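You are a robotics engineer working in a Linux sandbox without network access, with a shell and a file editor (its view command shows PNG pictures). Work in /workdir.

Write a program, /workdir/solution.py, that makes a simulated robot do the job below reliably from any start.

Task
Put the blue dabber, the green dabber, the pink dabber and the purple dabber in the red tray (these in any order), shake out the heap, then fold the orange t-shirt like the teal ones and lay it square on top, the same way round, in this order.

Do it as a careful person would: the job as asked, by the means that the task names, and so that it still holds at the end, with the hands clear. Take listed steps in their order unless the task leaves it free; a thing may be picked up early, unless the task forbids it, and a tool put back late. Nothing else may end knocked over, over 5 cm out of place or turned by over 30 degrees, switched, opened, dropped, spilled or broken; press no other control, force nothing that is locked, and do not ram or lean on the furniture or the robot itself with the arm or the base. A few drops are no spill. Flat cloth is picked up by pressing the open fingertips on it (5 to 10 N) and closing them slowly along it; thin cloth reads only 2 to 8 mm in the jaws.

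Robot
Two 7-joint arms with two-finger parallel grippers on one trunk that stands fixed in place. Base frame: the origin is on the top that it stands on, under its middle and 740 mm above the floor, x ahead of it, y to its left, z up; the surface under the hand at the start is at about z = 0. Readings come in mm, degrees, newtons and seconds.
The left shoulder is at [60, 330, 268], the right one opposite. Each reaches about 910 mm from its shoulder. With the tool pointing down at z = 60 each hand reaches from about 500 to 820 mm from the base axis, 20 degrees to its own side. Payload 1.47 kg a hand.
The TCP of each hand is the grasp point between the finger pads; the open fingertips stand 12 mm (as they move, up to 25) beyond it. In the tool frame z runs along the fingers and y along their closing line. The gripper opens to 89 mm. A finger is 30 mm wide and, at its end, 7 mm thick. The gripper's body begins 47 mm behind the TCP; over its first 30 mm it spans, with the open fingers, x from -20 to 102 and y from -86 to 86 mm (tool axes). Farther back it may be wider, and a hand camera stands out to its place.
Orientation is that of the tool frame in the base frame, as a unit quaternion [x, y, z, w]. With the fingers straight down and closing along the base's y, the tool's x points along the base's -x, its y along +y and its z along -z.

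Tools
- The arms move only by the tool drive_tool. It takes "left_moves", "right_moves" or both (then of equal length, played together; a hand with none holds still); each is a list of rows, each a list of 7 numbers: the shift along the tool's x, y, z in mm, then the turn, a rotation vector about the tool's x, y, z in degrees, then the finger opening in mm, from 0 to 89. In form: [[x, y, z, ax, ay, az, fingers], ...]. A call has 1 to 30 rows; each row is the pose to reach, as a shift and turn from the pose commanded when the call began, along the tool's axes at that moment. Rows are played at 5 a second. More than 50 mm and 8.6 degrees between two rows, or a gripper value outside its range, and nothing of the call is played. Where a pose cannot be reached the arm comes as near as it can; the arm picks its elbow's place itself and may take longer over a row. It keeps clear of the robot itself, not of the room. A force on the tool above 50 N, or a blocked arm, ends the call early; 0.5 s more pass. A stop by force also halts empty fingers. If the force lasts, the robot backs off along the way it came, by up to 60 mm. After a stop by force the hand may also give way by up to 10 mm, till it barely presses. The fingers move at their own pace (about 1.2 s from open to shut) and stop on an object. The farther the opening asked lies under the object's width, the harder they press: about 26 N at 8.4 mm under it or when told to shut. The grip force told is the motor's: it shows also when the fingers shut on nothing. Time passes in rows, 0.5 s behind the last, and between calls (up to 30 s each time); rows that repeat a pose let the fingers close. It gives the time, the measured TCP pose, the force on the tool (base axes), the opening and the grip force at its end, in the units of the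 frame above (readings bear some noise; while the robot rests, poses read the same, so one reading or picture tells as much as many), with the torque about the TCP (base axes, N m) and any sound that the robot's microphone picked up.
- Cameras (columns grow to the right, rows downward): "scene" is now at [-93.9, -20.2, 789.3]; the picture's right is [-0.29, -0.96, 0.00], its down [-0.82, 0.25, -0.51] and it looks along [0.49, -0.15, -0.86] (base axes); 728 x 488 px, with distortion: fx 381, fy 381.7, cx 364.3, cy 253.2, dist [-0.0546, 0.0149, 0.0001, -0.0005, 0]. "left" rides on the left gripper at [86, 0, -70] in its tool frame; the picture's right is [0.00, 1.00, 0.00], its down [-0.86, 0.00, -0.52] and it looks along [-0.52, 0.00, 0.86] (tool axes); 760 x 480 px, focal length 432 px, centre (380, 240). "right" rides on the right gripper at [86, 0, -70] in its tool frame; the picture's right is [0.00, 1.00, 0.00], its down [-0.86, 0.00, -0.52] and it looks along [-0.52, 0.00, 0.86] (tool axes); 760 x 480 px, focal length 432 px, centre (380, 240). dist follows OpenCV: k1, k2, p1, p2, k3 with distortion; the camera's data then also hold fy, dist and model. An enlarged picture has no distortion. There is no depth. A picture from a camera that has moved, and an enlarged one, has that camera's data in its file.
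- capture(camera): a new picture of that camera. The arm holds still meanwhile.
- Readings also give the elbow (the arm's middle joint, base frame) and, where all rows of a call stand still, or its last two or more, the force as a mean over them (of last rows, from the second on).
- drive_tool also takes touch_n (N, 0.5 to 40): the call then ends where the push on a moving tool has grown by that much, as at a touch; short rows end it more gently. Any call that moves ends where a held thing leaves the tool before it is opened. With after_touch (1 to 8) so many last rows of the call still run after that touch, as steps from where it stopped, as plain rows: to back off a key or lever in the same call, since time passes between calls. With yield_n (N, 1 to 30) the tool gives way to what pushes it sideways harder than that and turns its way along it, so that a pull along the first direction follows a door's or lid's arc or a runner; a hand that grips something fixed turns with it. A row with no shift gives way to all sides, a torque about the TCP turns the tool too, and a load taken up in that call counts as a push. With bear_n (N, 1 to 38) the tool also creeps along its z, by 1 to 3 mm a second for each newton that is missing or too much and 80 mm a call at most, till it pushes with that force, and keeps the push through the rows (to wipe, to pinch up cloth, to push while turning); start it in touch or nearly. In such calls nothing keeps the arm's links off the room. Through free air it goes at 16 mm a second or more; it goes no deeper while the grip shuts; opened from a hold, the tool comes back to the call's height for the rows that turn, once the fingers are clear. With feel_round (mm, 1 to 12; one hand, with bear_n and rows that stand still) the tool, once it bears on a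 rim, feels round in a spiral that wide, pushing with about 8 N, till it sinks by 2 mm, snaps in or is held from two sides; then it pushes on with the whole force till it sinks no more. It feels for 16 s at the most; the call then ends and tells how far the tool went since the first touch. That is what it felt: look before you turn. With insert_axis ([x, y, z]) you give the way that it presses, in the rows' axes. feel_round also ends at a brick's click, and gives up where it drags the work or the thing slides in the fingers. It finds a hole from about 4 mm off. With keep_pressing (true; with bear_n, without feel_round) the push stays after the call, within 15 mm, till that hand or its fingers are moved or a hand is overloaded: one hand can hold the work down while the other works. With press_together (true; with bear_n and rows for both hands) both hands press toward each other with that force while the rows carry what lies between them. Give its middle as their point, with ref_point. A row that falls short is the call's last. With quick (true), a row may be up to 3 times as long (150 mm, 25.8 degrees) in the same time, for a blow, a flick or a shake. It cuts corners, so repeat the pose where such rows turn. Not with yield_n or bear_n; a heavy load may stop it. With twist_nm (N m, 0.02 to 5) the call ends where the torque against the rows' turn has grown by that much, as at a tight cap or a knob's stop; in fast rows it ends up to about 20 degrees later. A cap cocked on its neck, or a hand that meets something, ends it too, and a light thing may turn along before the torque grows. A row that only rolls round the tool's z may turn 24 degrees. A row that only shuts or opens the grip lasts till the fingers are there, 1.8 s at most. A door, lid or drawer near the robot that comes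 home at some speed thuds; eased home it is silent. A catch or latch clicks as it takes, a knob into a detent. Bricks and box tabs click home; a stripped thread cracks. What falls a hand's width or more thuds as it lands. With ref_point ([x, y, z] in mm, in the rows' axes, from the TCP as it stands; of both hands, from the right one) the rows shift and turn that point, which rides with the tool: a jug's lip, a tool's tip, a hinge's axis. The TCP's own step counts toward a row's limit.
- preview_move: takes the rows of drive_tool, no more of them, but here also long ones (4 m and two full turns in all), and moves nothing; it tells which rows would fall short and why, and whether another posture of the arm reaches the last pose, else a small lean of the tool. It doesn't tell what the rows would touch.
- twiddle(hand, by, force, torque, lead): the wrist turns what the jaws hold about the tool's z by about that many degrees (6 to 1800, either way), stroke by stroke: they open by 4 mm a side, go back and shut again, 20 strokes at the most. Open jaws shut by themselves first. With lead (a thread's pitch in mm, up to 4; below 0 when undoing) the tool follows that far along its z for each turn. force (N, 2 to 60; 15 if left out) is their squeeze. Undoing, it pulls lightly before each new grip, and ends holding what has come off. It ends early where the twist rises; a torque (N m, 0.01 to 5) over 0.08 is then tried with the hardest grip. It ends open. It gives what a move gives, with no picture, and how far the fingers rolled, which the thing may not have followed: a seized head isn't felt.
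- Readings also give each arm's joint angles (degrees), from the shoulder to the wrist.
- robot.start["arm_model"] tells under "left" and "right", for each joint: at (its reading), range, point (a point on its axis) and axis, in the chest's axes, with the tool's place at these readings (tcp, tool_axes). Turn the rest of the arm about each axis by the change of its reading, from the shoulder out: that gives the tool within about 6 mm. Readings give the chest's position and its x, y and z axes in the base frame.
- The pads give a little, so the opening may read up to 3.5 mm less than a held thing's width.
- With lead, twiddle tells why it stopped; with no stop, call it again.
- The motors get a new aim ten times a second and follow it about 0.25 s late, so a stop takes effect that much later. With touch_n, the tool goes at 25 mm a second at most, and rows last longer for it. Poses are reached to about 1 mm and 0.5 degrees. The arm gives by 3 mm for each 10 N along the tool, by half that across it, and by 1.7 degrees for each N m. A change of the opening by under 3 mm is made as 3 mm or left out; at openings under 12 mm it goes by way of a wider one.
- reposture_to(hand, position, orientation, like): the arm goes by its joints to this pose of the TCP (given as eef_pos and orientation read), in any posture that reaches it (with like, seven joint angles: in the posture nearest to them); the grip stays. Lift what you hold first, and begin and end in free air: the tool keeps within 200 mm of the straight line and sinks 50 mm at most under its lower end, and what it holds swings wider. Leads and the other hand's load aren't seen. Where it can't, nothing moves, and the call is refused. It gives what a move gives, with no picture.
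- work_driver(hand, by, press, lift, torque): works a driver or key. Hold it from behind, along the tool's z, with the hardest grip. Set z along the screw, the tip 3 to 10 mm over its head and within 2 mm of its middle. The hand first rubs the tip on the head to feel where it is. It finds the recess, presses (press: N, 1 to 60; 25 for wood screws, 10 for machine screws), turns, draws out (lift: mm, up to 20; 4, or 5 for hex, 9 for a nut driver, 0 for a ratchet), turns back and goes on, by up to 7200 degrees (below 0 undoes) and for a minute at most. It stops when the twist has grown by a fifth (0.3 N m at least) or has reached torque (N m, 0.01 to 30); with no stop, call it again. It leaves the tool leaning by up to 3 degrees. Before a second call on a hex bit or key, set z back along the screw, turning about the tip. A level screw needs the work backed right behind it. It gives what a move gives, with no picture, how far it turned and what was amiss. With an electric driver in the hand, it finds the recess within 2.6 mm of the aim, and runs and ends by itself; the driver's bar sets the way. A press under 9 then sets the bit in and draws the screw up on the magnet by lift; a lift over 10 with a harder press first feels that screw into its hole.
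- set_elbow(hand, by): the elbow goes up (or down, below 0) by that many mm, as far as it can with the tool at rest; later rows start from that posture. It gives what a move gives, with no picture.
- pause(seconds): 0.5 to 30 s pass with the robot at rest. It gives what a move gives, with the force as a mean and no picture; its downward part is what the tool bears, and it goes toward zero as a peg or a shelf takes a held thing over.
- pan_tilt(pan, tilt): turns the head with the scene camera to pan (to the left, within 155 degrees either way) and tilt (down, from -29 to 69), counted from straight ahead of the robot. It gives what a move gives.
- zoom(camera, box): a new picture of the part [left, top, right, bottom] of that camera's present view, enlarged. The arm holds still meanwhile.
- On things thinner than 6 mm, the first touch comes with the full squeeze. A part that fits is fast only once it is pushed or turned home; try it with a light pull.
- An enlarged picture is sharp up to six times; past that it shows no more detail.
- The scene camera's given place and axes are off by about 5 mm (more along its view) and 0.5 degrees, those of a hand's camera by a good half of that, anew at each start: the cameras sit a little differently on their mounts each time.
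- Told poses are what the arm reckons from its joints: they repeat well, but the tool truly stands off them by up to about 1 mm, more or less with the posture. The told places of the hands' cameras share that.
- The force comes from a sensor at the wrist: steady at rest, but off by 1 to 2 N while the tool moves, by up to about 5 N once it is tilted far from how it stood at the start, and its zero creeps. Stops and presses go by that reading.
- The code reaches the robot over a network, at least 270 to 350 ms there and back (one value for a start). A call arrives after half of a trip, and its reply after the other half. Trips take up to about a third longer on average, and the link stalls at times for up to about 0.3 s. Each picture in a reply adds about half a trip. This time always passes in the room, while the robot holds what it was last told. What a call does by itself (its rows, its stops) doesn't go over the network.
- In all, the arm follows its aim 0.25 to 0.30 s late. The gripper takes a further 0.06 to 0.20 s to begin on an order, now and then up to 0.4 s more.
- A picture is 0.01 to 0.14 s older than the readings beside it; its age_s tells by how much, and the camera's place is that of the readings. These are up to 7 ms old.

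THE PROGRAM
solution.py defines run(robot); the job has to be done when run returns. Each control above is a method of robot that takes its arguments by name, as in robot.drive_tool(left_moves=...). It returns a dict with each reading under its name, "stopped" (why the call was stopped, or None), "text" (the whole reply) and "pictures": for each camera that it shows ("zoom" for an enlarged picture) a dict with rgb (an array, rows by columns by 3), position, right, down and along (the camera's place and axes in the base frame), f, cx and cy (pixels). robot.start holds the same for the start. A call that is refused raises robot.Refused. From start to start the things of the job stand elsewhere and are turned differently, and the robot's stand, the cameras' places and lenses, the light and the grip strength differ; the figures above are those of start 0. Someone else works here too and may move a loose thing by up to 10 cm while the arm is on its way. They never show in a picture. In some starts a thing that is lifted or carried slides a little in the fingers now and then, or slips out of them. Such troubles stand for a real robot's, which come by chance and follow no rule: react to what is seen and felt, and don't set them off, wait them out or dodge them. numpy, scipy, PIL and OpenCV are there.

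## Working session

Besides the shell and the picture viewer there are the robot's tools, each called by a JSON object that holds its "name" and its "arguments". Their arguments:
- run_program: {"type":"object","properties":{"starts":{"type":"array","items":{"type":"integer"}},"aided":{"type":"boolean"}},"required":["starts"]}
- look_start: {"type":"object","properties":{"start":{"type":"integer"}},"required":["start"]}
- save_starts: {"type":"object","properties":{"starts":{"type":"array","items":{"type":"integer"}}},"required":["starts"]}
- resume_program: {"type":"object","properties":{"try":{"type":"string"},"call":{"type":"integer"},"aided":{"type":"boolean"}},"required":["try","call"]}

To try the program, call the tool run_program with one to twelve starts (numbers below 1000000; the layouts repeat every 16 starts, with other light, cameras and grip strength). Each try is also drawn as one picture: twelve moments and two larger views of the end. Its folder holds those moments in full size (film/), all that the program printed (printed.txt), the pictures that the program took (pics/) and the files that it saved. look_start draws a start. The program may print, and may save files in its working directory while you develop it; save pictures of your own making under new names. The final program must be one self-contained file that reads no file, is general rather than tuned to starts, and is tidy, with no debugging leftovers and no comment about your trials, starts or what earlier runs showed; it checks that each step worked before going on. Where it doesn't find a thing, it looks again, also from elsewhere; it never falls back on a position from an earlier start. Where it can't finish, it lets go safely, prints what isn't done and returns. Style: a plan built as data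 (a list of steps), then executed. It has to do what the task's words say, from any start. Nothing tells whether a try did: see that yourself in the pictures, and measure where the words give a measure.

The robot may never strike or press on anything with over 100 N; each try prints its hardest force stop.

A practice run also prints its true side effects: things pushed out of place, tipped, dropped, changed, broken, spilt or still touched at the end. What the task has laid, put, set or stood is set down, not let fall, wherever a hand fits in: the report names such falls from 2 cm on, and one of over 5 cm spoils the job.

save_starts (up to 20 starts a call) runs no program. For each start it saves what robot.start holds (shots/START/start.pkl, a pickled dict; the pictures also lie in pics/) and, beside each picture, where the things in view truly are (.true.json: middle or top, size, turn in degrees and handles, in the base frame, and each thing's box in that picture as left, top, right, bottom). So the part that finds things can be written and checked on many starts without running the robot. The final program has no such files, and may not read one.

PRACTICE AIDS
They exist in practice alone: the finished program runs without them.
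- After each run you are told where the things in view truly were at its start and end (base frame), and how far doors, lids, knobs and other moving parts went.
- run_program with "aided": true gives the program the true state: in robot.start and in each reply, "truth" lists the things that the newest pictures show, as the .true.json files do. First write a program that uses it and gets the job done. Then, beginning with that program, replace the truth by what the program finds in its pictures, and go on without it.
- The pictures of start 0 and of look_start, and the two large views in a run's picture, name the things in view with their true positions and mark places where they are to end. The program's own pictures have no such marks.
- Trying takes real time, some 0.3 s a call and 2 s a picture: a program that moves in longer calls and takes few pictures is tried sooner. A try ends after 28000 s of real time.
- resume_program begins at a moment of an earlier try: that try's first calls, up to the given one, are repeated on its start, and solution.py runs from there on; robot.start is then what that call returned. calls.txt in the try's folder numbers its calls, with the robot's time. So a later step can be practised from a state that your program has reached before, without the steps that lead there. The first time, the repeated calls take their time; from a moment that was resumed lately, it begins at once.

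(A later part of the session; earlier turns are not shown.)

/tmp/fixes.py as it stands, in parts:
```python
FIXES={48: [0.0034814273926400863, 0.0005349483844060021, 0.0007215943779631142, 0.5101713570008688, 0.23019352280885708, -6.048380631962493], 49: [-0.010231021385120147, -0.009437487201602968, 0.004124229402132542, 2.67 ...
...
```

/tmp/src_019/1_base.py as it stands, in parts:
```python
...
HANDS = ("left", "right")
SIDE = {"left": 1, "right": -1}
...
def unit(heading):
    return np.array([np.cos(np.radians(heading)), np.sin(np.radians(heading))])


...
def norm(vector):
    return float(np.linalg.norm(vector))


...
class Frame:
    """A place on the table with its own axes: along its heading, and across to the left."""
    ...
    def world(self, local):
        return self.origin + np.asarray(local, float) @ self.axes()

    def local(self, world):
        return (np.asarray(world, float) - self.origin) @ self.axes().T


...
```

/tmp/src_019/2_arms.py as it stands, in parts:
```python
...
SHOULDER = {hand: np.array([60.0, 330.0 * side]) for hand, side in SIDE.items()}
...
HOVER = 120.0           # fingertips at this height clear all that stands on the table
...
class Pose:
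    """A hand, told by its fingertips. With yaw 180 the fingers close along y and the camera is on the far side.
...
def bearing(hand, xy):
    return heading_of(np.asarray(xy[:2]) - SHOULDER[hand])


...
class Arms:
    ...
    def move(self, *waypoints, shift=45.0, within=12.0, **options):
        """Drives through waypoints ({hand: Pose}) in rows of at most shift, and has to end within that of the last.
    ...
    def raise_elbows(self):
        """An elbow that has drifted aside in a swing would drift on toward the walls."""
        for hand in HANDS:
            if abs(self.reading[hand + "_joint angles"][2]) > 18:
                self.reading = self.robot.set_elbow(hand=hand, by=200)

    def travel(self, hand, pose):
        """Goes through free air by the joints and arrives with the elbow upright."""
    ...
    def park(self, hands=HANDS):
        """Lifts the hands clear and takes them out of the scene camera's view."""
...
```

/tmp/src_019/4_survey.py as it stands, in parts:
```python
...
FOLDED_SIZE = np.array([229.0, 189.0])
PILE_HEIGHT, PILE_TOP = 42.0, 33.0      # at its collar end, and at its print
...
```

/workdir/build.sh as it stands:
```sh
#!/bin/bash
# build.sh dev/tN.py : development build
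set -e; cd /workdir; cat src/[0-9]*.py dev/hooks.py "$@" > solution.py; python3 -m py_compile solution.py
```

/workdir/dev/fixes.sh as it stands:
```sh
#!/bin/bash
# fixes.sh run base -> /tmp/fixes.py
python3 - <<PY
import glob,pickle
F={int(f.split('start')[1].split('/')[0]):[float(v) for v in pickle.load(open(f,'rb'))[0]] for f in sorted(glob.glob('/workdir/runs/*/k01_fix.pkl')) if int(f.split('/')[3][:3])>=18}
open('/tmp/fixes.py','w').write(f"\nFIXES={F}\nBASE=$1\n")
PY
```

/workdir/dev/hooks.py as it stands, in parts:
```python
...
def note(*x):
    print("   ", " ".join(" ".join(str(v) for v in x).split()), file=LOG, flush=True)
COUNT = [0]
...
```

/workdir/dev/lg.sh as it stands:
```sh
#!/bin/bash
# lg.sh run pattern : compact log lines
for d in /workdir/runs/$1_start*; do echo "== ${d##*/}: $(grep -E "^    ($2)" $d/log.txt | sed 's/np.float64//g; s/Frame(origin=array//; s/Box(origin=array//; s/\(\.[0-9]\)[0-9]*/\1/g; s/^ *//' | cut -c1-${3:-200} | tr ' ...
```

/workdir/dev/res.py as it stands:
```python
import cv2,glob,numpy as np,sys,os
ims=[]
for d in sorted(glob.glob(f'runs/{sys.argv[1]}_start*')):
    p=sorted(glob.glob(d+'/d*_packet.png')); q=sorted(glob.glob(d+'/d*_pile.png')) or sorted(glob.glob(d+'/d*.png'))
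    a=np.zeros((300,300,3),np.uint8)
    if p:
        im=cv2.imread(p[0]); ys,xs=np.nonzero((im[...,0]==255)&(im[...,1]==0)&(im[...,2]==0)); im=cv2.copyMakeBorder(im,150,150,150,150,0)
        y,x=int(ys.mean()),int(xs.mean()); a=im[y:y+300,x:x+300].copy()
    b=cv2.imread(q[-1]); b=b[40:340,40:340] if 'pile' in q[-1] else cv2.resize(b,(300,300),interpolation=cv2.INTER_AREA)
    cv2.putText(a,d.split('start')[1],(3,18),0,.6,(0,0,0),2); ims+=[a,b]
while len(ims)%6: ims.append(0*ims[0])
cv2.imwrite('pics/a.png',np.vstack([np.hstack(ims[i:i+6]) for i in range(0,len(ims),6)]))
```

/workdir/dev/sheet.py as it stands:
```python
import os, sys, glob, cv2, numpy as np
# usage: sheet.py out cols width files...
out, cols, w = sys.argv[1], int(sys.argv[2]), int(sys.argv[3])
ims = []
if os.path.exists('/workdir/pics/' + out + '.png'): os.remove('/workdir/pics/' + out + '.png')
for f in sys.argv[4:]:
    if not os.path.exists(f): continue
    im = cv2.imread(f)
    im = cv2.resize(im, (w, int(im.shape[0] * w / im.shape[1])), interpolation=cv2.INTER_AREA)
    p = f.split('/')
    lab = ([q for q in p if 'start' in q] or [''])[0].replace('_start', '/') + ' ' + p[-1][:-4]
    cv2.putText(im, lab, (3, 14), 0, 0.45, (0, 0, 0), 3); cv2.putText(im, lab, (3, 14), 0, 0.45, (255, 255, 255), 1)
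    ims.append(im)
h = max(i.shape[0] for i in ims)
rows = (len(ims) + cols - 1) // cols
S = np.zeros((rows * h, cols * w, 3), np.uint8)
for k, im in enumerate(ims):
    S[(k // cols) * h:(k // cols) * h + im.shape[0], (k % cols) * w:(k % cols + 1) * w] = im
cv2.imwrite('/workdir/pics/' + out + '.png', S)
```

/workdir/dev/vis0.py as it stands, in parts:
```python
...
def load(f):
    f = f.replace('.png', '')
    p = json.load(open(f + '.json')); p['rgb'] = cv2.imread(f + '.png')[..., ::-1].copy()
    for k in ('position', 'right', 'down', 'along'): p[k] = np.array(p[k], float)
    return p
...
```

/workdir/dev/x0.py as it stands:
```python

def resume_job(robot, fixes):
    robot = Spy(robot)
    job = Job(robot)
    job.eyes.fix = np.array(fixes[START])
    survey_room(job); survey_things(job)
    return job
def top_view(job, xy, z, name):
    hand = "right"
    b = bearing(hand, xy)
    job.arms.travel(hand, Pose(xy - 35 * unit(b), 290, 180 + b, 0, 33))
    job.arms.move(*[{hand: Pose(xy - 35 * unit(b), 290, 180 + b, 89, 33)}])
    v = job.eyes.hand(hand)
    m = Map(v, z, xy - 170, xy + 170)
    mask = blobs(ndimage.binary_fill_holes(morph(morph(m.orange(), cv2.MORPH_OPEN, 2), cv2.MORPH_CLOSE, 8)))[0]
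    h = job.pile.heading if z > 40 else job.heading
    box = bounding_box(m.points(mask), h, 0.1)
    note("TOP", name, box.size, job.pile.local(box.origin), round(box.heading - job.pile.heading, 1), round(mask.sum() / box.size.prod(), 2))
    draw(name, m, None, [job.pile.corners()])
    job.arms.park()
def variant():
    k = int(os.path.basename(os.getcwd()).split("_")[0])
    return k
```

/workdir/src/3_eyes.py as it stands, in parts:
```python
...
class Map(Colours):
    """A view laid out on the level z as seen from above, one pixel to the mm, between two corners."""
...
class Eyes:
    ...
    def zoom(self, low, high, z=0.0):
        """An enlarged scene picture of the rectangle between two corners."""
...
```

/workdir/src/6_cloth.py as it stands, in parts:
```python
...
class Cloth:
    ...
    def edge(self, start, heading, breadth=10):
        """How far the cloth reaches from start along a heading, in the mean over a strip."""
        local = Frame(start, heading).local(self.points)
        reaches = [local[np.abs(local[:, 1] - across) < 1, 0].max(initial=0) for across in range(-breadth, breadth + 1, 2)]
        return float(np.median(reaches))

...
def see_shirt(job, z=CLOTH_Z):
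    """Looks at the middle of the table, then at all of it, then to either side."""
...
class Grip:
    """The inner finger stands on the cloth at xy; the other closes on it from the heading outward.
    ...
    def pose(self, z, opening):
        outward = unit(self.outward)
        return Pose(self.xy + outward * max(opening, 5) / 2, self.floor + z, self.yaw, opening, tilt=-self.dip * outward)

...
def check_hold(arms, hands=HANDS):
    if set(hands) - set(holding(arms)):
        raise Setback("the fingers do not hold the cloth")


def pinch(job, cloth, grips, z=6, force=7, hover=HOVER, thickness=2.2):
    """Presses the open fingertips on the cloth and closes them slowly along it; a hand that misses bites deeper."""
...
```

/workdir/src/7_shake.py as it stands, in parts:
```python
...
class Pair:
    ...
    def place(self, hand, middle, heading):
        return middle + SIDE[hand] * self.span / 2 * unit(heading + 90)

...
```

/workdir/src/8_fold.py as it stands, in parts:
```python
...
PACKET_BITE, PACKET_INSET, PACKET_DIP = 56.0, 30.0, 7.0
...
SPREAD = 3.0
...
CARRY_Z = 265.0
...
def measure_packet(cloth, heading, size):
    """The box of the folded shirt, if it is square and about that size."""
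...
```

View /workdir/pics/b.png

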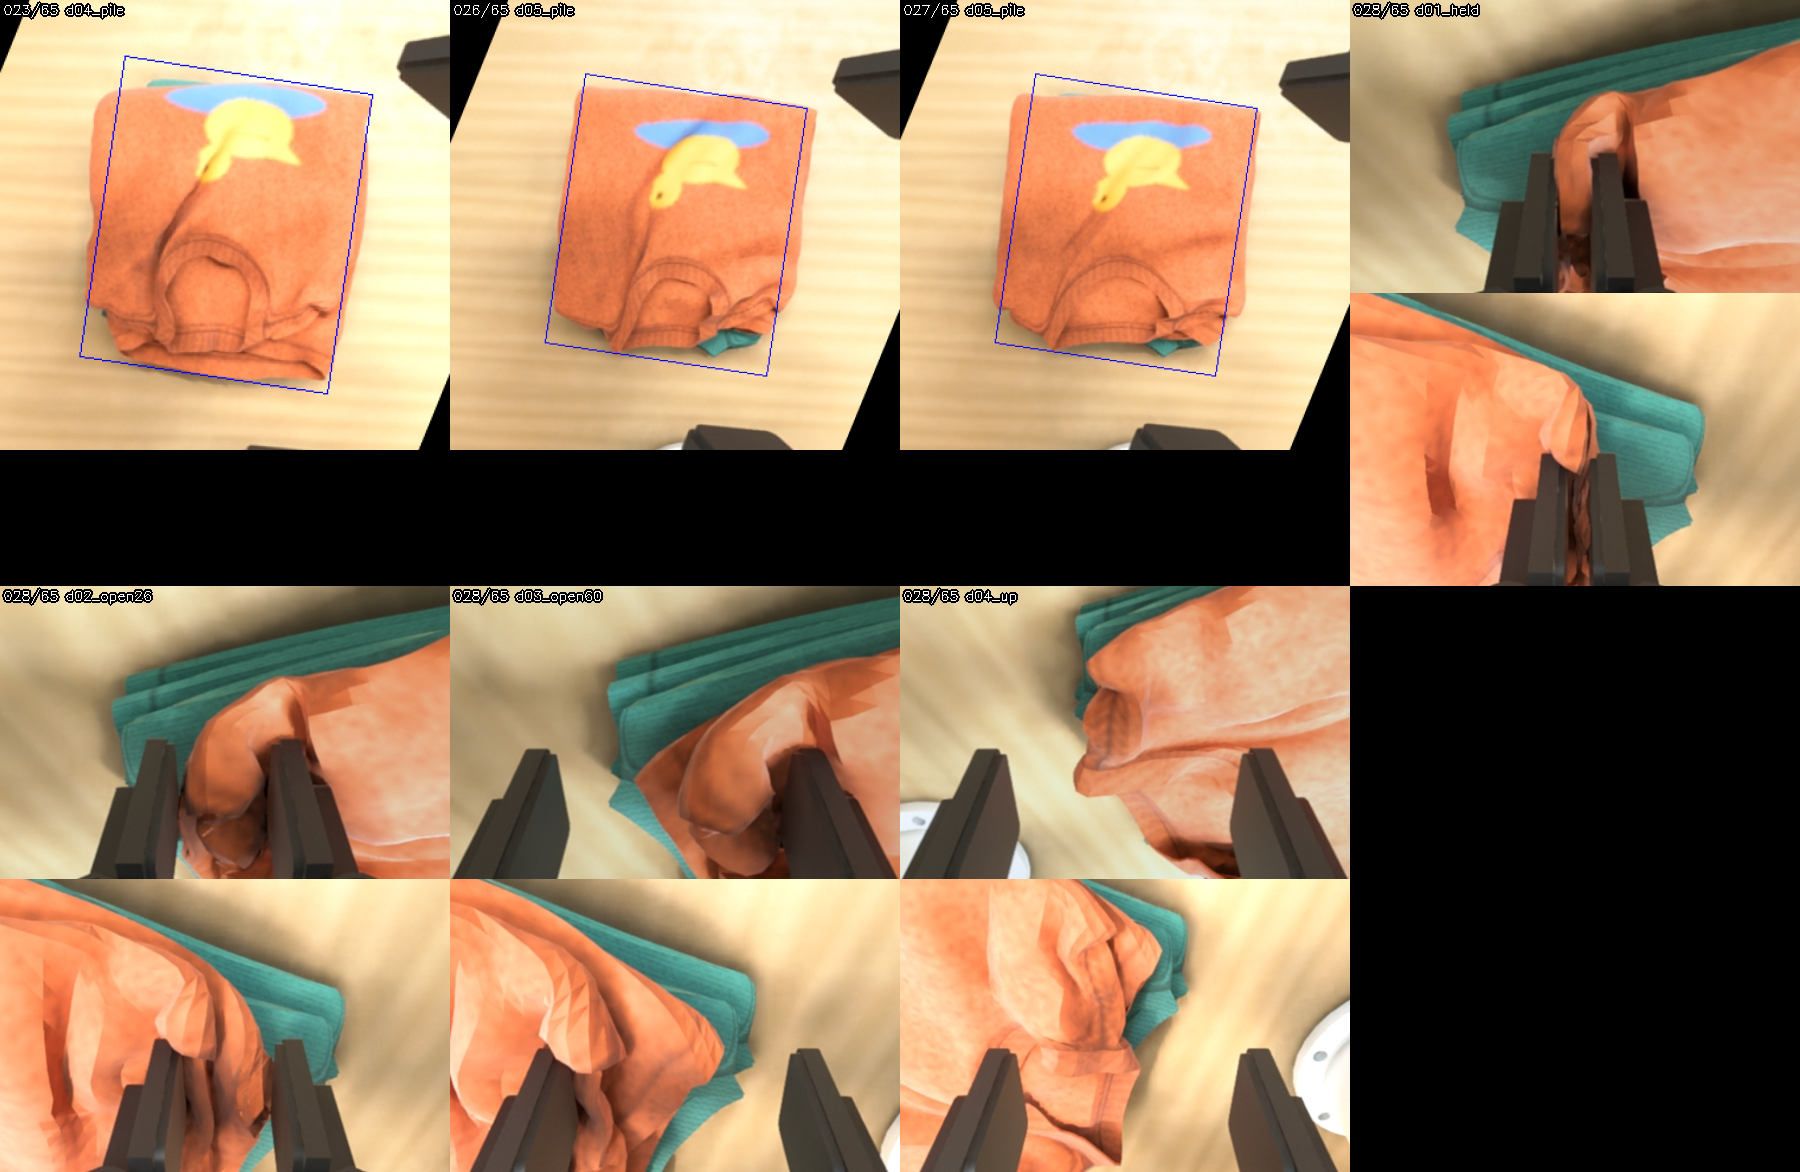

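```bash
cd /workdir && sed -n '/^def fold_in_half/,$p' /tmp/src_019/8_fold.py; head -12 /tmp/src_019/8_fold.py; python3 dev/res.py 019; grep -n "STEP\|park" runs/029_start82/log.txt | tail -12 | cut -c1-120
```

```text
def fold_in_half(job):
    """Takes the strip by its shoulders and lays them on the hem."""
    arms = job.arms
    cloth, strip = see_flat_shirt(job, (1, -1))
    grips, landing = {}, {}
    for hand, side in SIDE.items():
        upper, lower = (strip.world([SHIRT_LENGTH / 2, side * (cloth.edge(strip.world([along, 0]), strip.heading + 90 * side) - inset)])
                        for along, inset in ((SHIRT_LENGTH - 60, 24), (50, 24 - SHOULDER_SPREAD)))
        grips[hand] = Grip(upper + (cloth.edge(upper, strip.heading) - 26) * unit(strip.heading),
                           strip.heading, strip.heading + 180 + 90 * side).make_room(job, strip.heading - 90 * side, 20)
        landing[hand] = lower - (cloth.edge(lower, strip.heading + 180) - 24) * unit(strip.heading)
    draw("half", cloth.map, cloth.mask, [], [g.xy for g in grips.values()] + list(landing.values()))  #DEV
    aimed = {hand: grip.xy for hand, grip in grips.items()}
    pinch(job, cloth, grips, z=6)
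    shifts = {hand: landing[hand] + aimed[hand] - 2 * grip.xy for hand, grip in grips.items()}

    def poses(share, z, opening=0, further=0):
        return {hand: Pose(grip.xy + share * shifts[hand] - further * unit(strip.heading - STROKE_SKEW * SIDE[hand]), z,
                           grip.yaw - 30 * share * SIDE[hand], opening) for hand, grip in grips.items()}

    arms.move(*[poses((1 - np.cos(t)) / 2, 3 + 18 * t / np.pi + 140 * np.sin(t)) for t in np.linspace(0, np.pi, 15)[1:]])
    check_hold(arms)
    arms.move(*[poses(1, 22, 24, 6)] * 3)
    arms.move(poses(1, 24, 24, 32), poses(1, 80, 24, 36), shift=15)


def see_packet(job, near, heading, z):
    """The folded shirt and its box, if it is square and of the pile's size, with the print on top at the fold."""
    cloth = Cloth(job.eyes, near - 200, near + 200, z)
    packet = bounding_box(cloth.points, heading, 0.2)
    water = packet.local(cloth.map.points(cloth.map.named("blue") & cloth.mask)).mean(0) if cloth.shows_print else (0, 0)
    filled = cv2.contourArea(cv2.convexHull(cloth.outline.astype(np.float32))) / packet.size.prod()
    note("packet", packet.origin, round(packet.heading, 1), packet.size, "water", water, "filled", round(filled, 3))  #DEV
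    draw("packet", cloth.map, cloth.mask, [packet.corners(), job.pile.corners()])  #DEV
    if np.abs(packet.size - FOLDED_SIZE).max() > 24 or filled < 0.88 or water[0] < 50 or abs(water[1]) > 22:
        raise Disorder("the shirt is not folded neatly")
    return cloth, packet


def packet_grips(frame, width, dip=0.0):
    """Grips at the two corners of the packet's collar end; the frame lies between them."""
    return {hand: Grip(frame.world([0, side * (width / 2 - 33)]), frame.heading + 180 - PACKET_SKEW * side,
                       frame.heading + 180 + (90 - PACKET_SKEW) * side, PACKET_OPENING, dip=dip) for hand, side in SIDE.items()}


def lift_packet(job):
    """Pinches all layers at the collar end and lifts the packet till it hangs. Gives its box and the grips."""
    arms = job.arms
    for deeper in (0, 8, 16):
        cloth, packet = see_packet(job, see_shirt(job).middle, job.heading, 12)
        bite = PACKET_BITE + deeper
        grips = packet_grips(Frame(packet.world([bite - packet.size[0] / 2, 0]), packet.heading), packet.size[1], PACKET_DIP)
        pinch(job, cloth, grips, z=16, force=9, thickness=4)

        def poses(along, z, opening=0):
            return {hand: replace(grip, xy=grip.xy + along * unit(packet.heading)).pose(z, opening) for hand, grip in grips.items()}

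        arms.move(poses(5, 40), poses(55, 120), poses(55, 120))
        check_hold(arms)
        now = job.eyes.map(*cloth.window)
        beneath = packet.world(list(product(np.arange(20, 40, 2) - packet.size[0] / 2, range(-90, 91, 4))))
        note("left behind", now.sample(now.orange() & ~now.black(), beneath).mean())  #DEV
        draw("lifted", now, now.orange() & ~now.black(), [beneath[[0, 45, -1, -46]]])  #DEV
        if now.sample(now.orange() & ~now.black(), beneath).mean() < 0.2:
            arms.move(poses(135, 185), poses(150, CARRY_Z))
            check_hold(arms)
            return packet, grips
        arms.move(poses(5, 40), poses(0, 16), *[poses(0, 16, opening) for opening in OPENING_UP], poses(0, 60, PACKET_OPENING))
    raise Setback("the fingers do not get hold of all layers")


def lay_on_pile(job):
    """Carries the hanging packet to the pile's far end and drapes it on the pile from there."""
    arms = job.arms
    survey_things(job)
    packet, grips = lift_packet(job)
    drop = packet.size[0] / 2 - np.mean([packet.local(grip.xy)[0] for grip in grips.values()])

    def poses(place, along, z, opening=0):
        """The hands as they would hold the packet if it lay at that place, shifted along it."""
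        turn = place.heading - packet.heading
        return {hand: Grip(place.world(packet.local(grip.xy) + [along, 0]), grip.outward + turn, grip.yaw + turn).pose(z, opening)
                for hand, grip in grips.items()}

    for _ in range(3):
        pile = job.pile
        way = [poses(Frame(packet.origin + k * (pile.origin - packet.origin), packet.heading + k * (pile.heading - packet.heading)),
                     drop - 10, CARRY_Z) for k in np.linspace(0, 1, 7)]
        arms.move(*way[1:])
        check_hold(arms)
        if not pile_has_moved(job):
            break
        arms.move(*way[-2::-1])
        find_pile(job)
    else:
        raise Setback("the pile does not stay in place")
    arms.raise_elbows()
    low = PILE_HEIGHT + 10
    arms.move(*[poses(pile, 2 + (drop - 12) * (1 - np.sin(t)), low + (drop - 28) * np.cos(t)) for t in np.linspace(0, np.pi / 2, 10)])
    arms.move(*[poses(pile, 2, low, opening) for opening in OPENING_UP],
              poses(pile, 2, low + 24, PACKET_OPENING), poses(pile, 2, 150, PACKET_OPENING))


def check_pile(job):
    job.arms.park()
    pile = job.pile
    _, packet = see_packet(job, pile.origin, pile.heading, PILE_HEIGHT + 10)
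    note("final", pile.local(packet.corners()) - pile.local(pile.corners()))  #DEV
    if np.abs(pile.local(packet.corners()) - pile.local(pile.corners())).max() > 24:
        raise Disorder("the shirt does not lie square on the pile")


# ------------------------------------------------------------------------------------------- folding

HALF_WIDTH = FOLDED_SIZE[1] / 2 - 3     # the fold itself takes up a little
PACKET_BITE, PACKET_OPENING, PACKET_DIP, PACKET_SKEW = 60.0, 82.0, 10.0, 25.0
OPENING_UP = (*np.linspace(24, PACKET_OPENING, 6), PACKET_OPENING)
CARRY_Z = 250.0
SHOULDER_SPREAD, STROKE_SKEW = 4.0, 30.0


def see_flat_shirt(job, folded=()):
160:#145 repos park t=262/978 |l [430,380,295] w19.9 F[0,0,0] e[7,324] j-0,-8 
173:    STEP fold the shirt in half
174:#156 drive park t=284/1120 |l [139,7,143] w19.9 F[0,0,0] e[48,377] j0,70 |r [426,37,142] w19.9 F[0,0,0] e[160,-254] 
175:#157 repos park t=288/1123 |r [431,-379,295] w19.9 F[0,0,0] e[8,-324] j-0,-7 
176:#158 repos park t=290/1126 |l [430,380,295] w19.9 F[0,0,0] e[7,323] j-0,-8 
187:    STEP lay it on the teal pile
188:#168 drive park t=317/1253 |l [519,36,143] w30.0 F[0,0,0] e[167,225] j-21,127 |r [507,-88,141] w30.0 F[0,0,0] e[153,
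189:#169 repos park t=320/1258 |l [430,380,295] w30.0 F[0,0,0] e[6,324] j-0,-8 
190:#170 repos park t=324/1262 |r [430,-380,295] w30.0 F[0,0,0] e[6,-323] j-0,-8 
213:    STEP see that it lies square on the pile
214:#193 repos park t=366/1559 |l [430,380,296] w63.6 F[0,0,0] e[7,323] j-0,-8 
217:#197 repos park t=375/1568 |r [430,-380,295] w88.3 F[0,0,0] e[6,-323] j-0,-8 
```

View /workdir/pics/a.png

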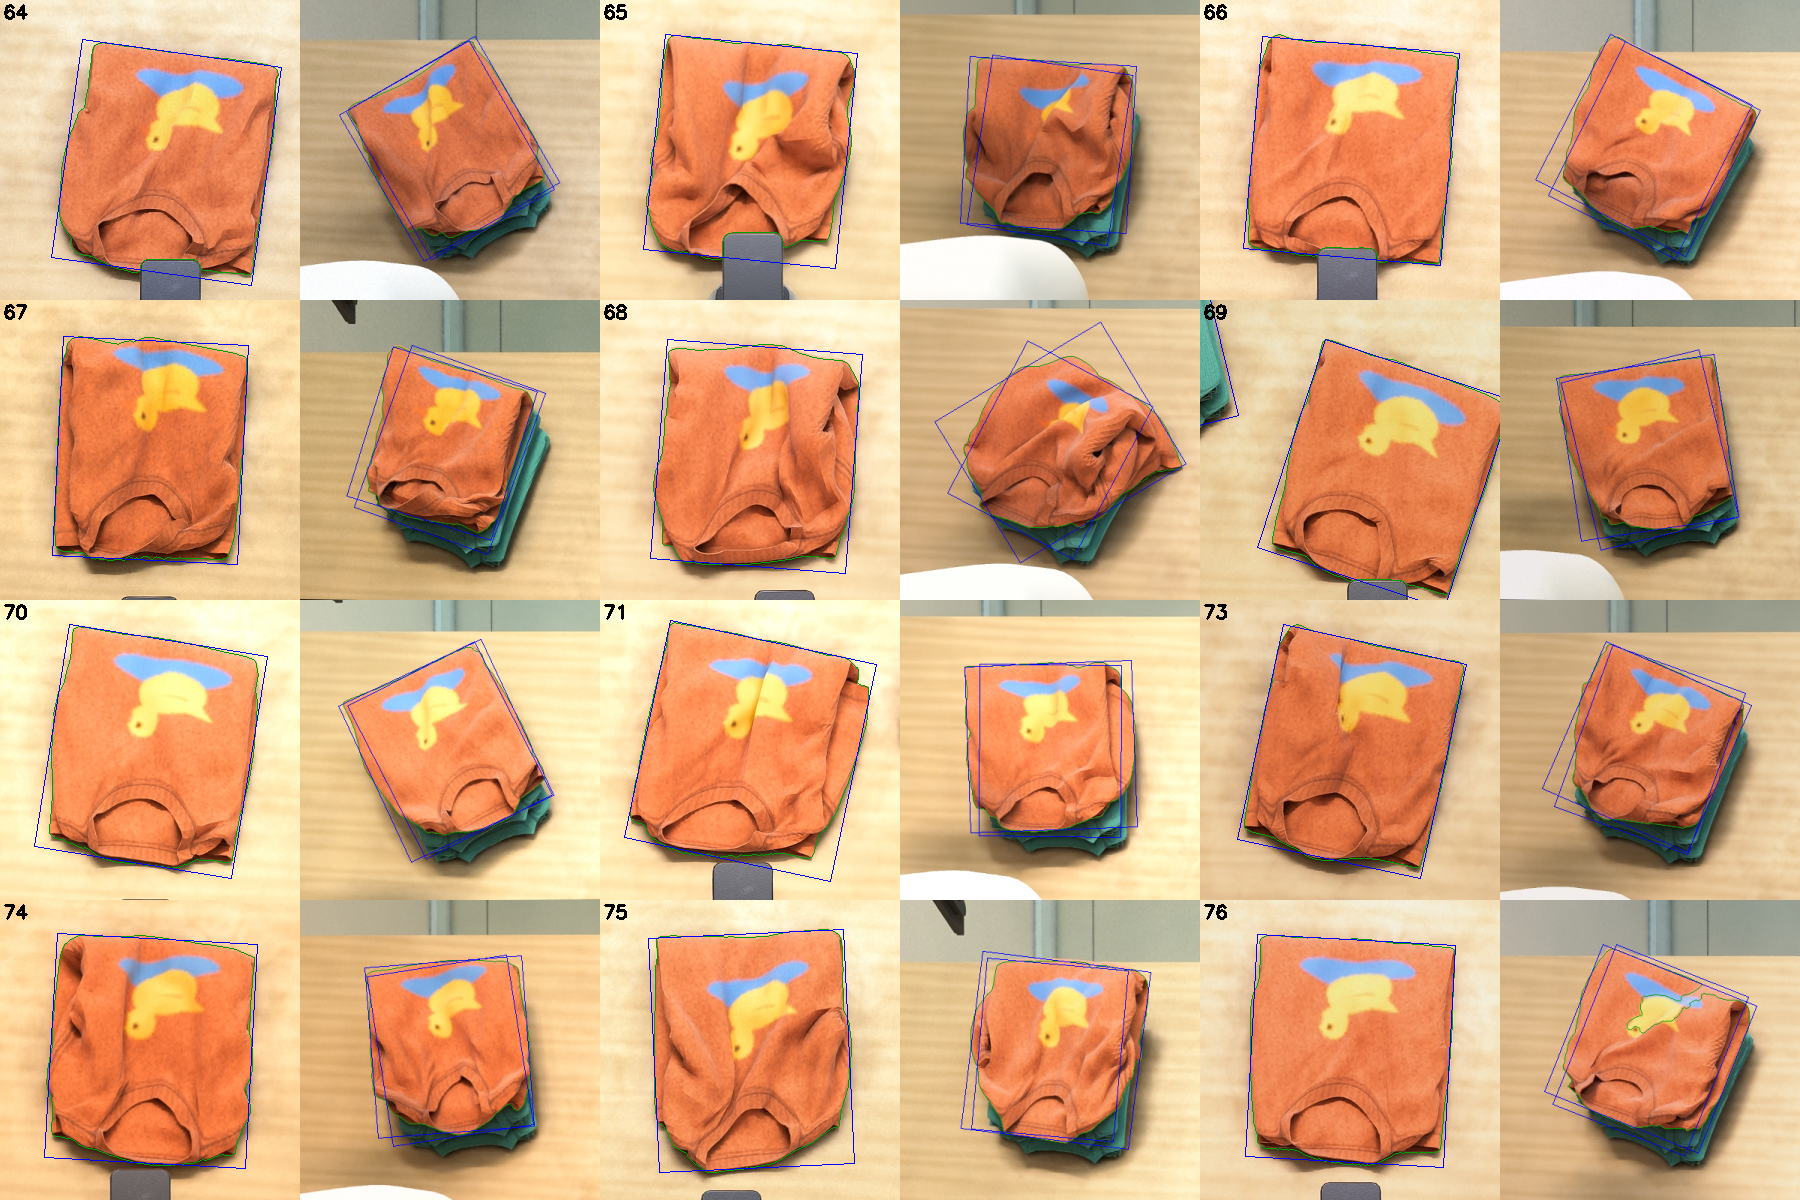

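```bash
cd /workdir && sed -n 168,172p runs/029_start82/calls.txt | cut -c1-100; cat > dev/x3.py <<'EOF'

FOLD_BITE, FOLD_SKEW = 36.0, 10.0
def shot(job, name, xy, z=60):
    COUNT[0] += 1
    cv2.imwrite(f"d{COUNT[0]:02d}_{name}.png", job.eyes.zoom(xy - 170, xy + 170, z).rgb[..., ::-1])
def snap(job, name):
    ims = [job.eyes.hand(h).rgb[60:480, 60:700, ::-1] for h in HANDS]
    COUNT[0] += 1
    cv2.imwrite(f"d{COUNT[0]:02d}_{name}.png", np.vstack(ims))
def report(job):
    for t in job.arms.robot.truth or []:
        if "orange" in t["name"]: note("T", job.pile.local(np.array(t["corners"])[:, :2]).round(), "neck", job.pile.local(t["neck"][:2]).round(), t["neck"][2], "own", job.pile.local(np.array(t["own_corners"])[:, :2]).round(), t["top_z"])
def lift_packet(job):
    arms = job.arms
    cloth = see_shirt(job, 10)
    packet = measure_packet(cloth, job.heading, FOLDED_SIZE + [8, 0])
    back = packet.heading + 180
    grips = {}
    for hand, side in SIDE.items():
        start = packet.world([0, side * (packet.size[1] / 2 - PACKET_INSET)])
        grips[hand] = Grip(start + (cloth.edge(start, back) - FOLD_BITE) * unit(back), back - FOLD_SKEW * side, back + (90 - FOLD_SKEW) * side,
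                           FOLD_BITE + 20, dip=PACKET_DIP)
    pinch(job, cloth, grips, z=16, force=9, thickness=4)

    def poses(ahead, z, share=0.0):
        return {hand: replace(grip, xy=grip.xy + ahead * unit(packet.heading)).pose(z, share * grip.opening)
                for hand, grip in grips.items()}
    arms.move(poses(5, 40), poses(55, 110), poses(135, 190), poses(155, CARRY_Z + 20))
    check_hold(arms)
    shot(job, "hang", packet.origin + [80, 0], 120)
    return packet, {hand: packet.local(grip.xy) + [packet.size[0] / 2, 0] for hand, grip in grips.items()}

def lay_on_pile(job):
    arms = job.arms
    packet, holds = lift_packet(job)
    drop = packet.size[0] - FOLD_BITE

    def poses(place, short, z, opening=0):
        return {hand: Pose(place.world([FOLDED_SIZE[0] / 2 - fold - short, across + SPREAD * SIDE[hand]]), z,
                           place.heading + 180 + (90 + FOLD_SKEW) * SIDE[hand], opening)
                for hand, (fold, across) in holds.items()}
    pile, start = job.pile, packet.world([drop, 0])
    way = [poses(Frame(start + k * (pile.origin - start), packet.heading + k * (pile.heading - packet.heading)),
                 drop + 30, CARRY_Z + 20) for k in np.linspace(0, 1, 7)]
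    arms.move(*way[1:])
    check_hold(arms)
    arms.raise_elbows()
    low = PILE_HEIGHT + 17
    arms.move(poses(pile, drop + 30, low + drop - 15), poses(pile, drop / 2 + 10, low + drop / 2 + 10), shift=25)
    snap(job, "half")
    arms.move(poses(pile, 20, low + 20), poses(pile, 0, low), shift=25)
    snap(job, "held")
    arms.move(*[poses(pile, 6 - opening / 2, low, opening) for opening in (20, 32, 44, 44)])
    snap(job, "open")
    arms.move(poses(pile, -30, low + 8, 44), poses(pile, -60, low + 10, 44), poses(pile, -64, HOVER + 20, 44), shift=15)

def look_down(job, xy, z):
    arms = job.arms
    arms.park()
    hand, other = sorted(HANDS, key=lambda hand: -norm(xy - SHOULDER[hand]))
    arms.travel(other, Pose(SHOULDER[other] + [250, 170 * SIDE[other]], 270, 180))
    toward = bearing(hand, xy)
    reach = min(norm(xy - SHOULDER[hand]) - 35, 760)
    above = Pose(SHOULDER[hand] + reach * unit(toward), 290, 180 + toward, 89, 33)
    job.arms.travel(hand, above)
    job.arms.move({hand: above})
    return Map(job.eyes.hand(hand), z, xy - 190, xy + 190)

def run(robot):
    job = resume_job(robot, FIXES)
    lay_on_pile(job)
    job.arms.park()
    shot(job, "end", job.pile.origin); report(job)
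EOF
dev/fixes.sh 30 && ./build.sh /tmp/fixes.py dev/x0.py dev/x3.py && echo built
```

```text
168 316.7 s drive_tool
169 320.4 s reposture_to
170 324.2 s reposture_to
171 324.5 s zoom
172 325.1 s zoom
built
```

{"name": "resume_program", "arguments": {"try": "029_start82", "call": 170, "aided": true}}

```text
start 82: the program ran to its end; ended at 378 s after 32 calls; force stops 0; side effects: none; picture: runs/030_start82/film.png
truly, at the start (base frame, mm): dabber middle [411.0, -395.0, 31.0], turned 112.0 degrees; red tray top [241.0, -291.0, 4.0], turned 114.0 degrees; dabber middle [441.0, -470.0, 31.0], turned 112.0 degrees; dabber middle [478.0, -369.0, 31.0], turned 112.0 degrees; dabber middle [507.0, -443.0, 31.0], turned 112.0 degrees; orange t-shirt middle [305.0, 13.0, 33.0], its own corners (two of the hem, then the upper outer ends) [[231.0, 15.0, 2.0], [295.0, 20.0, 2.0], [346.0, -84.0, 1.0], [248.0, 91.0, 1.0]], the middle of its top edge [394.0, -4.0, 2.0], 20% lying open; white palette middle [459.0, -419.0, 5.0], turned -68.0 degrees; red tray middle [241.0, -291.0, 15.0], turned 114.0 degrees; grey shirt tray middle [136.0, -561.0, 43.0], turned 89.0 degrees
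truly, at the end (base frame, mm): dabber middle [196.0, -266.0, 31.0], turned 147.0 degrees; red tray top [241.0, -291.0, 4.0], turned 114.0 degrees; dabber middle [227.0, -331.0, 31.0], turned 129.0 degrees; dabber middle [252.0, -242.0, 31.0], turned 142.0 degrees; dabber middle [282.0, -309.0, 31.0], turned 132.0 degrees; orange t-shirt middle [381.0, 363.0, 53.0], its own corners (two of the hem, then the upper outer ends) [[284.0, 339.0, 47.0], [344.0, 464.0, 45.0], [318.0, 366.0, 57.0], [361.0, 411.0, 55.0]], the middle of its top edge [270.0, 420.0, 29.0], 33% lying open; folded teal t-shirt middle [381.0, 364.0, 31.0], turned 62.0 degrees; folded teal t-shirt middle [372.0, 360.0, 10.0], turned 60.0 degrees; white palette middle [459.0, -419.0, 5.0], turned -68.0 degrees; red tray middle [241.0, -291.0, 15.0], turned 114.0 degrees; grey shirt tray middle [136.0, -561.0, 43.0], turned 89.0 degrees
```

```bash
cd /workdir && dev/lg.sh 030 "packet|SETB|T " 190; python3 dev/sheet.py b 5 380 runs/030_start82/d0[2-9]*
```

```text
== 030_start82: packet [412. -21.4] -6.2 [229.2 193.3] filled 94;T [[ 103. 87.] [-108. 104.] [-111. -98.] [ 100. -90.]] neck [-127. 1.] 29.0 own [[-78. -66.] [-80. 73.] [-59. -26.] [-41. 33.]] 75.0;
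```

View /workdir/pics/b.png

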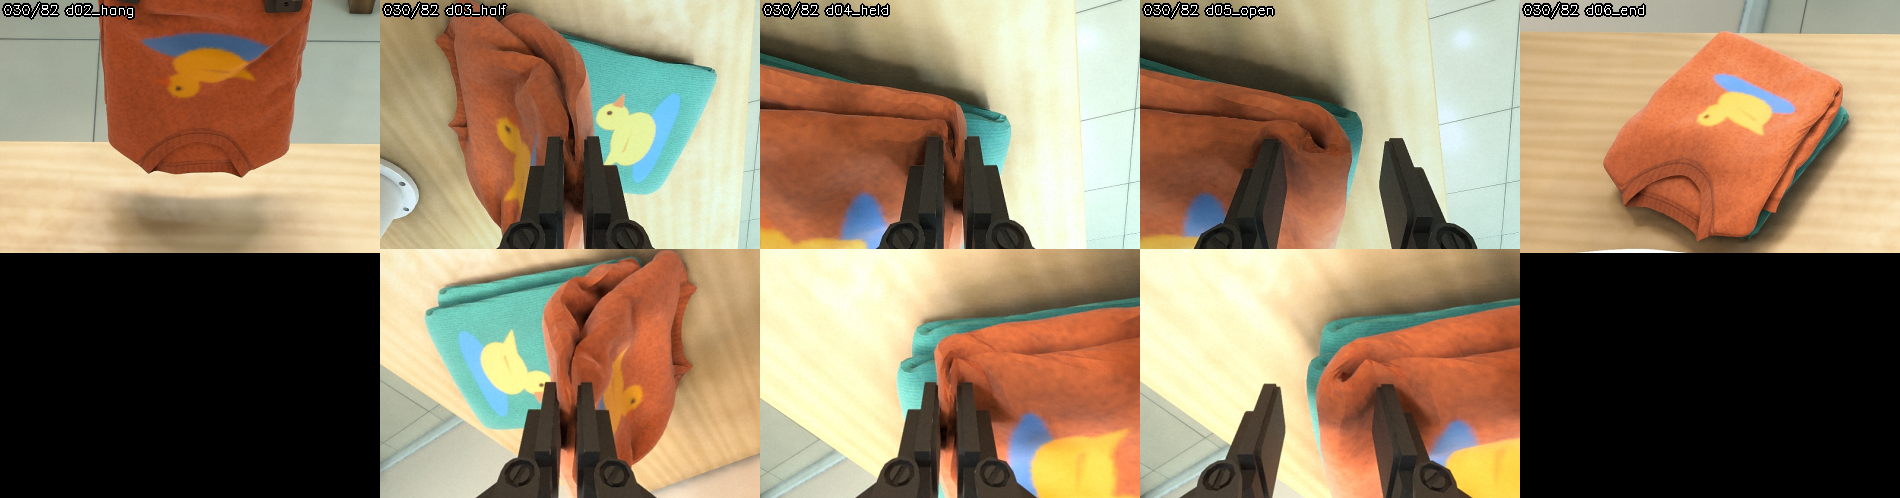

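View /workdir/runs/030_start82/d06_end.png

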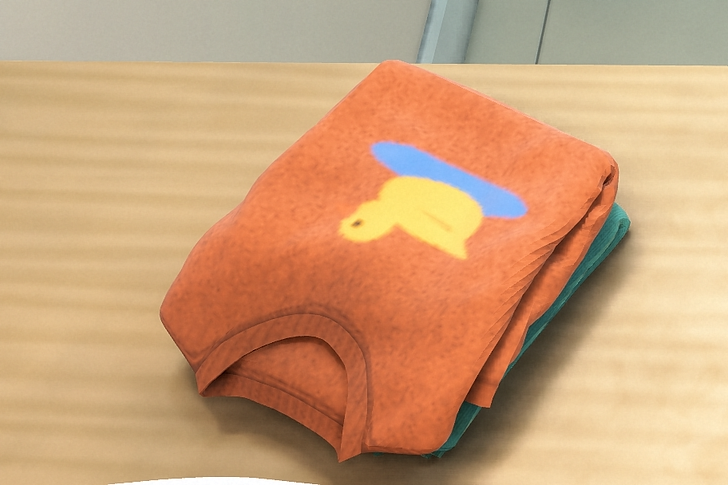

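```bash
cd /workdir && cut -c1-200 runs/030_start82/log.txt | tail -22; python3 - <<'EOF'
import json,glob
f=sorted(glob.glob('/workdir/shots/2/**/*scene*.true.json',recursive=True))[0]
for t in (lambda j: j if isinstance(j,list) else j.get('things',j))(json.load(open(f))):
    if 'teal' in t['name']: print(t)
EOF
```

```text
    palette Box(origin=array([ 456.5, -418.4]), heading=np.float64(21.5), size=array([139.5, 158.7]), height=0.0)
    pile [382.8 362.7] -26.713455200195312 44.17899045245956
    packet [412. -21.4] -6.2 [229.2 193.3] filled 94
#9 repos pinch t=333/810 |l [314,62,144] w29.5 F[0,0,0] e[33,349] j5,125 
#10 repos pinch t=337/813 |r [299,-82,144] w30.0 F[0,0,1] e[14,-365] j6,137 
    fresh 0
#12 drive pinch t=340/816 |l [314,61,96] w55.7 F[0,0,0] e[60,323] j6,126 |r [299,-82,96] w55.9 F[0,0,1] e[41,-337] j7,139 
#13 drive pinch t=343/823 |l [314,61,41] w55.7 F[0,0,1] e[101,288] j6,132 |r [299,-81,41] w55.9 F[0,0,1] e[86,-300] j9,145 
#14 drive pinch t=346/840 |l [340,52,33] w7.9 F[-2,0,10] e[122,273] j5,130 |r [327,-79,33] w7.7 F[-1,0,7] e[109,-286] j8,145 
#15 drive lift_packet t=348/860 |l [493,40,304] w7.7 F[0,-1,0] e[115,292] j2,110 |r [479,-97,305] w7.2 F[0,0,0] e[83,-316] j2,118 
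    truth [[500, -100, 114], [500, 36, 114], [480, -65, 145], [500, 7, 144]] neck [463.0, -28.0, 66.0] open 0.09 top 301.0 mid [490.0, -31.0, 197.0] corners [[530, -131], [521, 67], [480, 61], [465, -
#17 drive lay_on_pile t=353/887 |l [282,492,306] w7.7 F[0,-1,0] e[-129,408] j-33,67 |r [217,356,305] w7.2 F[0,1,-1] e[-22,-123] j-72,176 
#18 set_e raise_elbows t=355/896 |l [283,492,306] w7.7 F[0,-1,0] e[-95,297] j-14,48 left hand out of reach, approached as far as the arm can: row 1
#19 set_e raise_elbows t=356/901 |r [217,355,303] w7.2 F[0,0,-2] e[-22,-123] j-72,175 right hand out of reach, approached as far as the arm can: row 1
#20 drive lay_on_pile t=359/921 |l [386,442,187] w7.7 F[-1,-1,0] e[0,327] j-9,58 |r [322,313,187] w7.2 F[0,1,0] e[79,-56] j-69,174 
#23 drive lay_on_pile t=362/946 |l [481,394,80] w7.9 F[-2,-1,2] e[142,340] j-4,64 |r [416,267,81] w7.2 F[-1,1,4] e[130,-50] j-63,165 
#26 drive lay_on_pile t=365/968 |l [496,386,80] w43.9 F[0,0,0] e[154,340] j-3,66 |r [432,258,80] w43.7 F[0,0,1] e[135,-50] j-66,164 
#29 drive lay_on_pile t=370/988 |l [538,365,161] w43.9 F[0,0,0] e[146,335] j-2,69 |r [474,236,160] w43.7 F[0,0,0] e[151,-66] j-66,160 
#30 repos park t=372/990 |l [430,380,295] w43.9 F[0,0,0] e[6,324] j-1,-8 
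#31 repos park t=377/993 |r [430,-380,295] w43.7 F[0,0,0] e[7,-325] j-1,-7 
    truth [[284, 339, 47], [344, 464, 45], [318, 366, 57], [361, 411, 55]] neck [270.0, 420.0, 29.0] open 0.33 top 75.0 mid [381.0, 363.0, 53.0] corners [[514, 394], [333, 504], [240, 325], [432, 237]
    T [[ 103. 87.] [-108. 104.] [-111. -98.] [ 100. -90.]] neck [-127. 1.] 29.0 own [[-78. -66.] [-80. 73.] [-59. -26.] [-41. 33.]] 75.0
```

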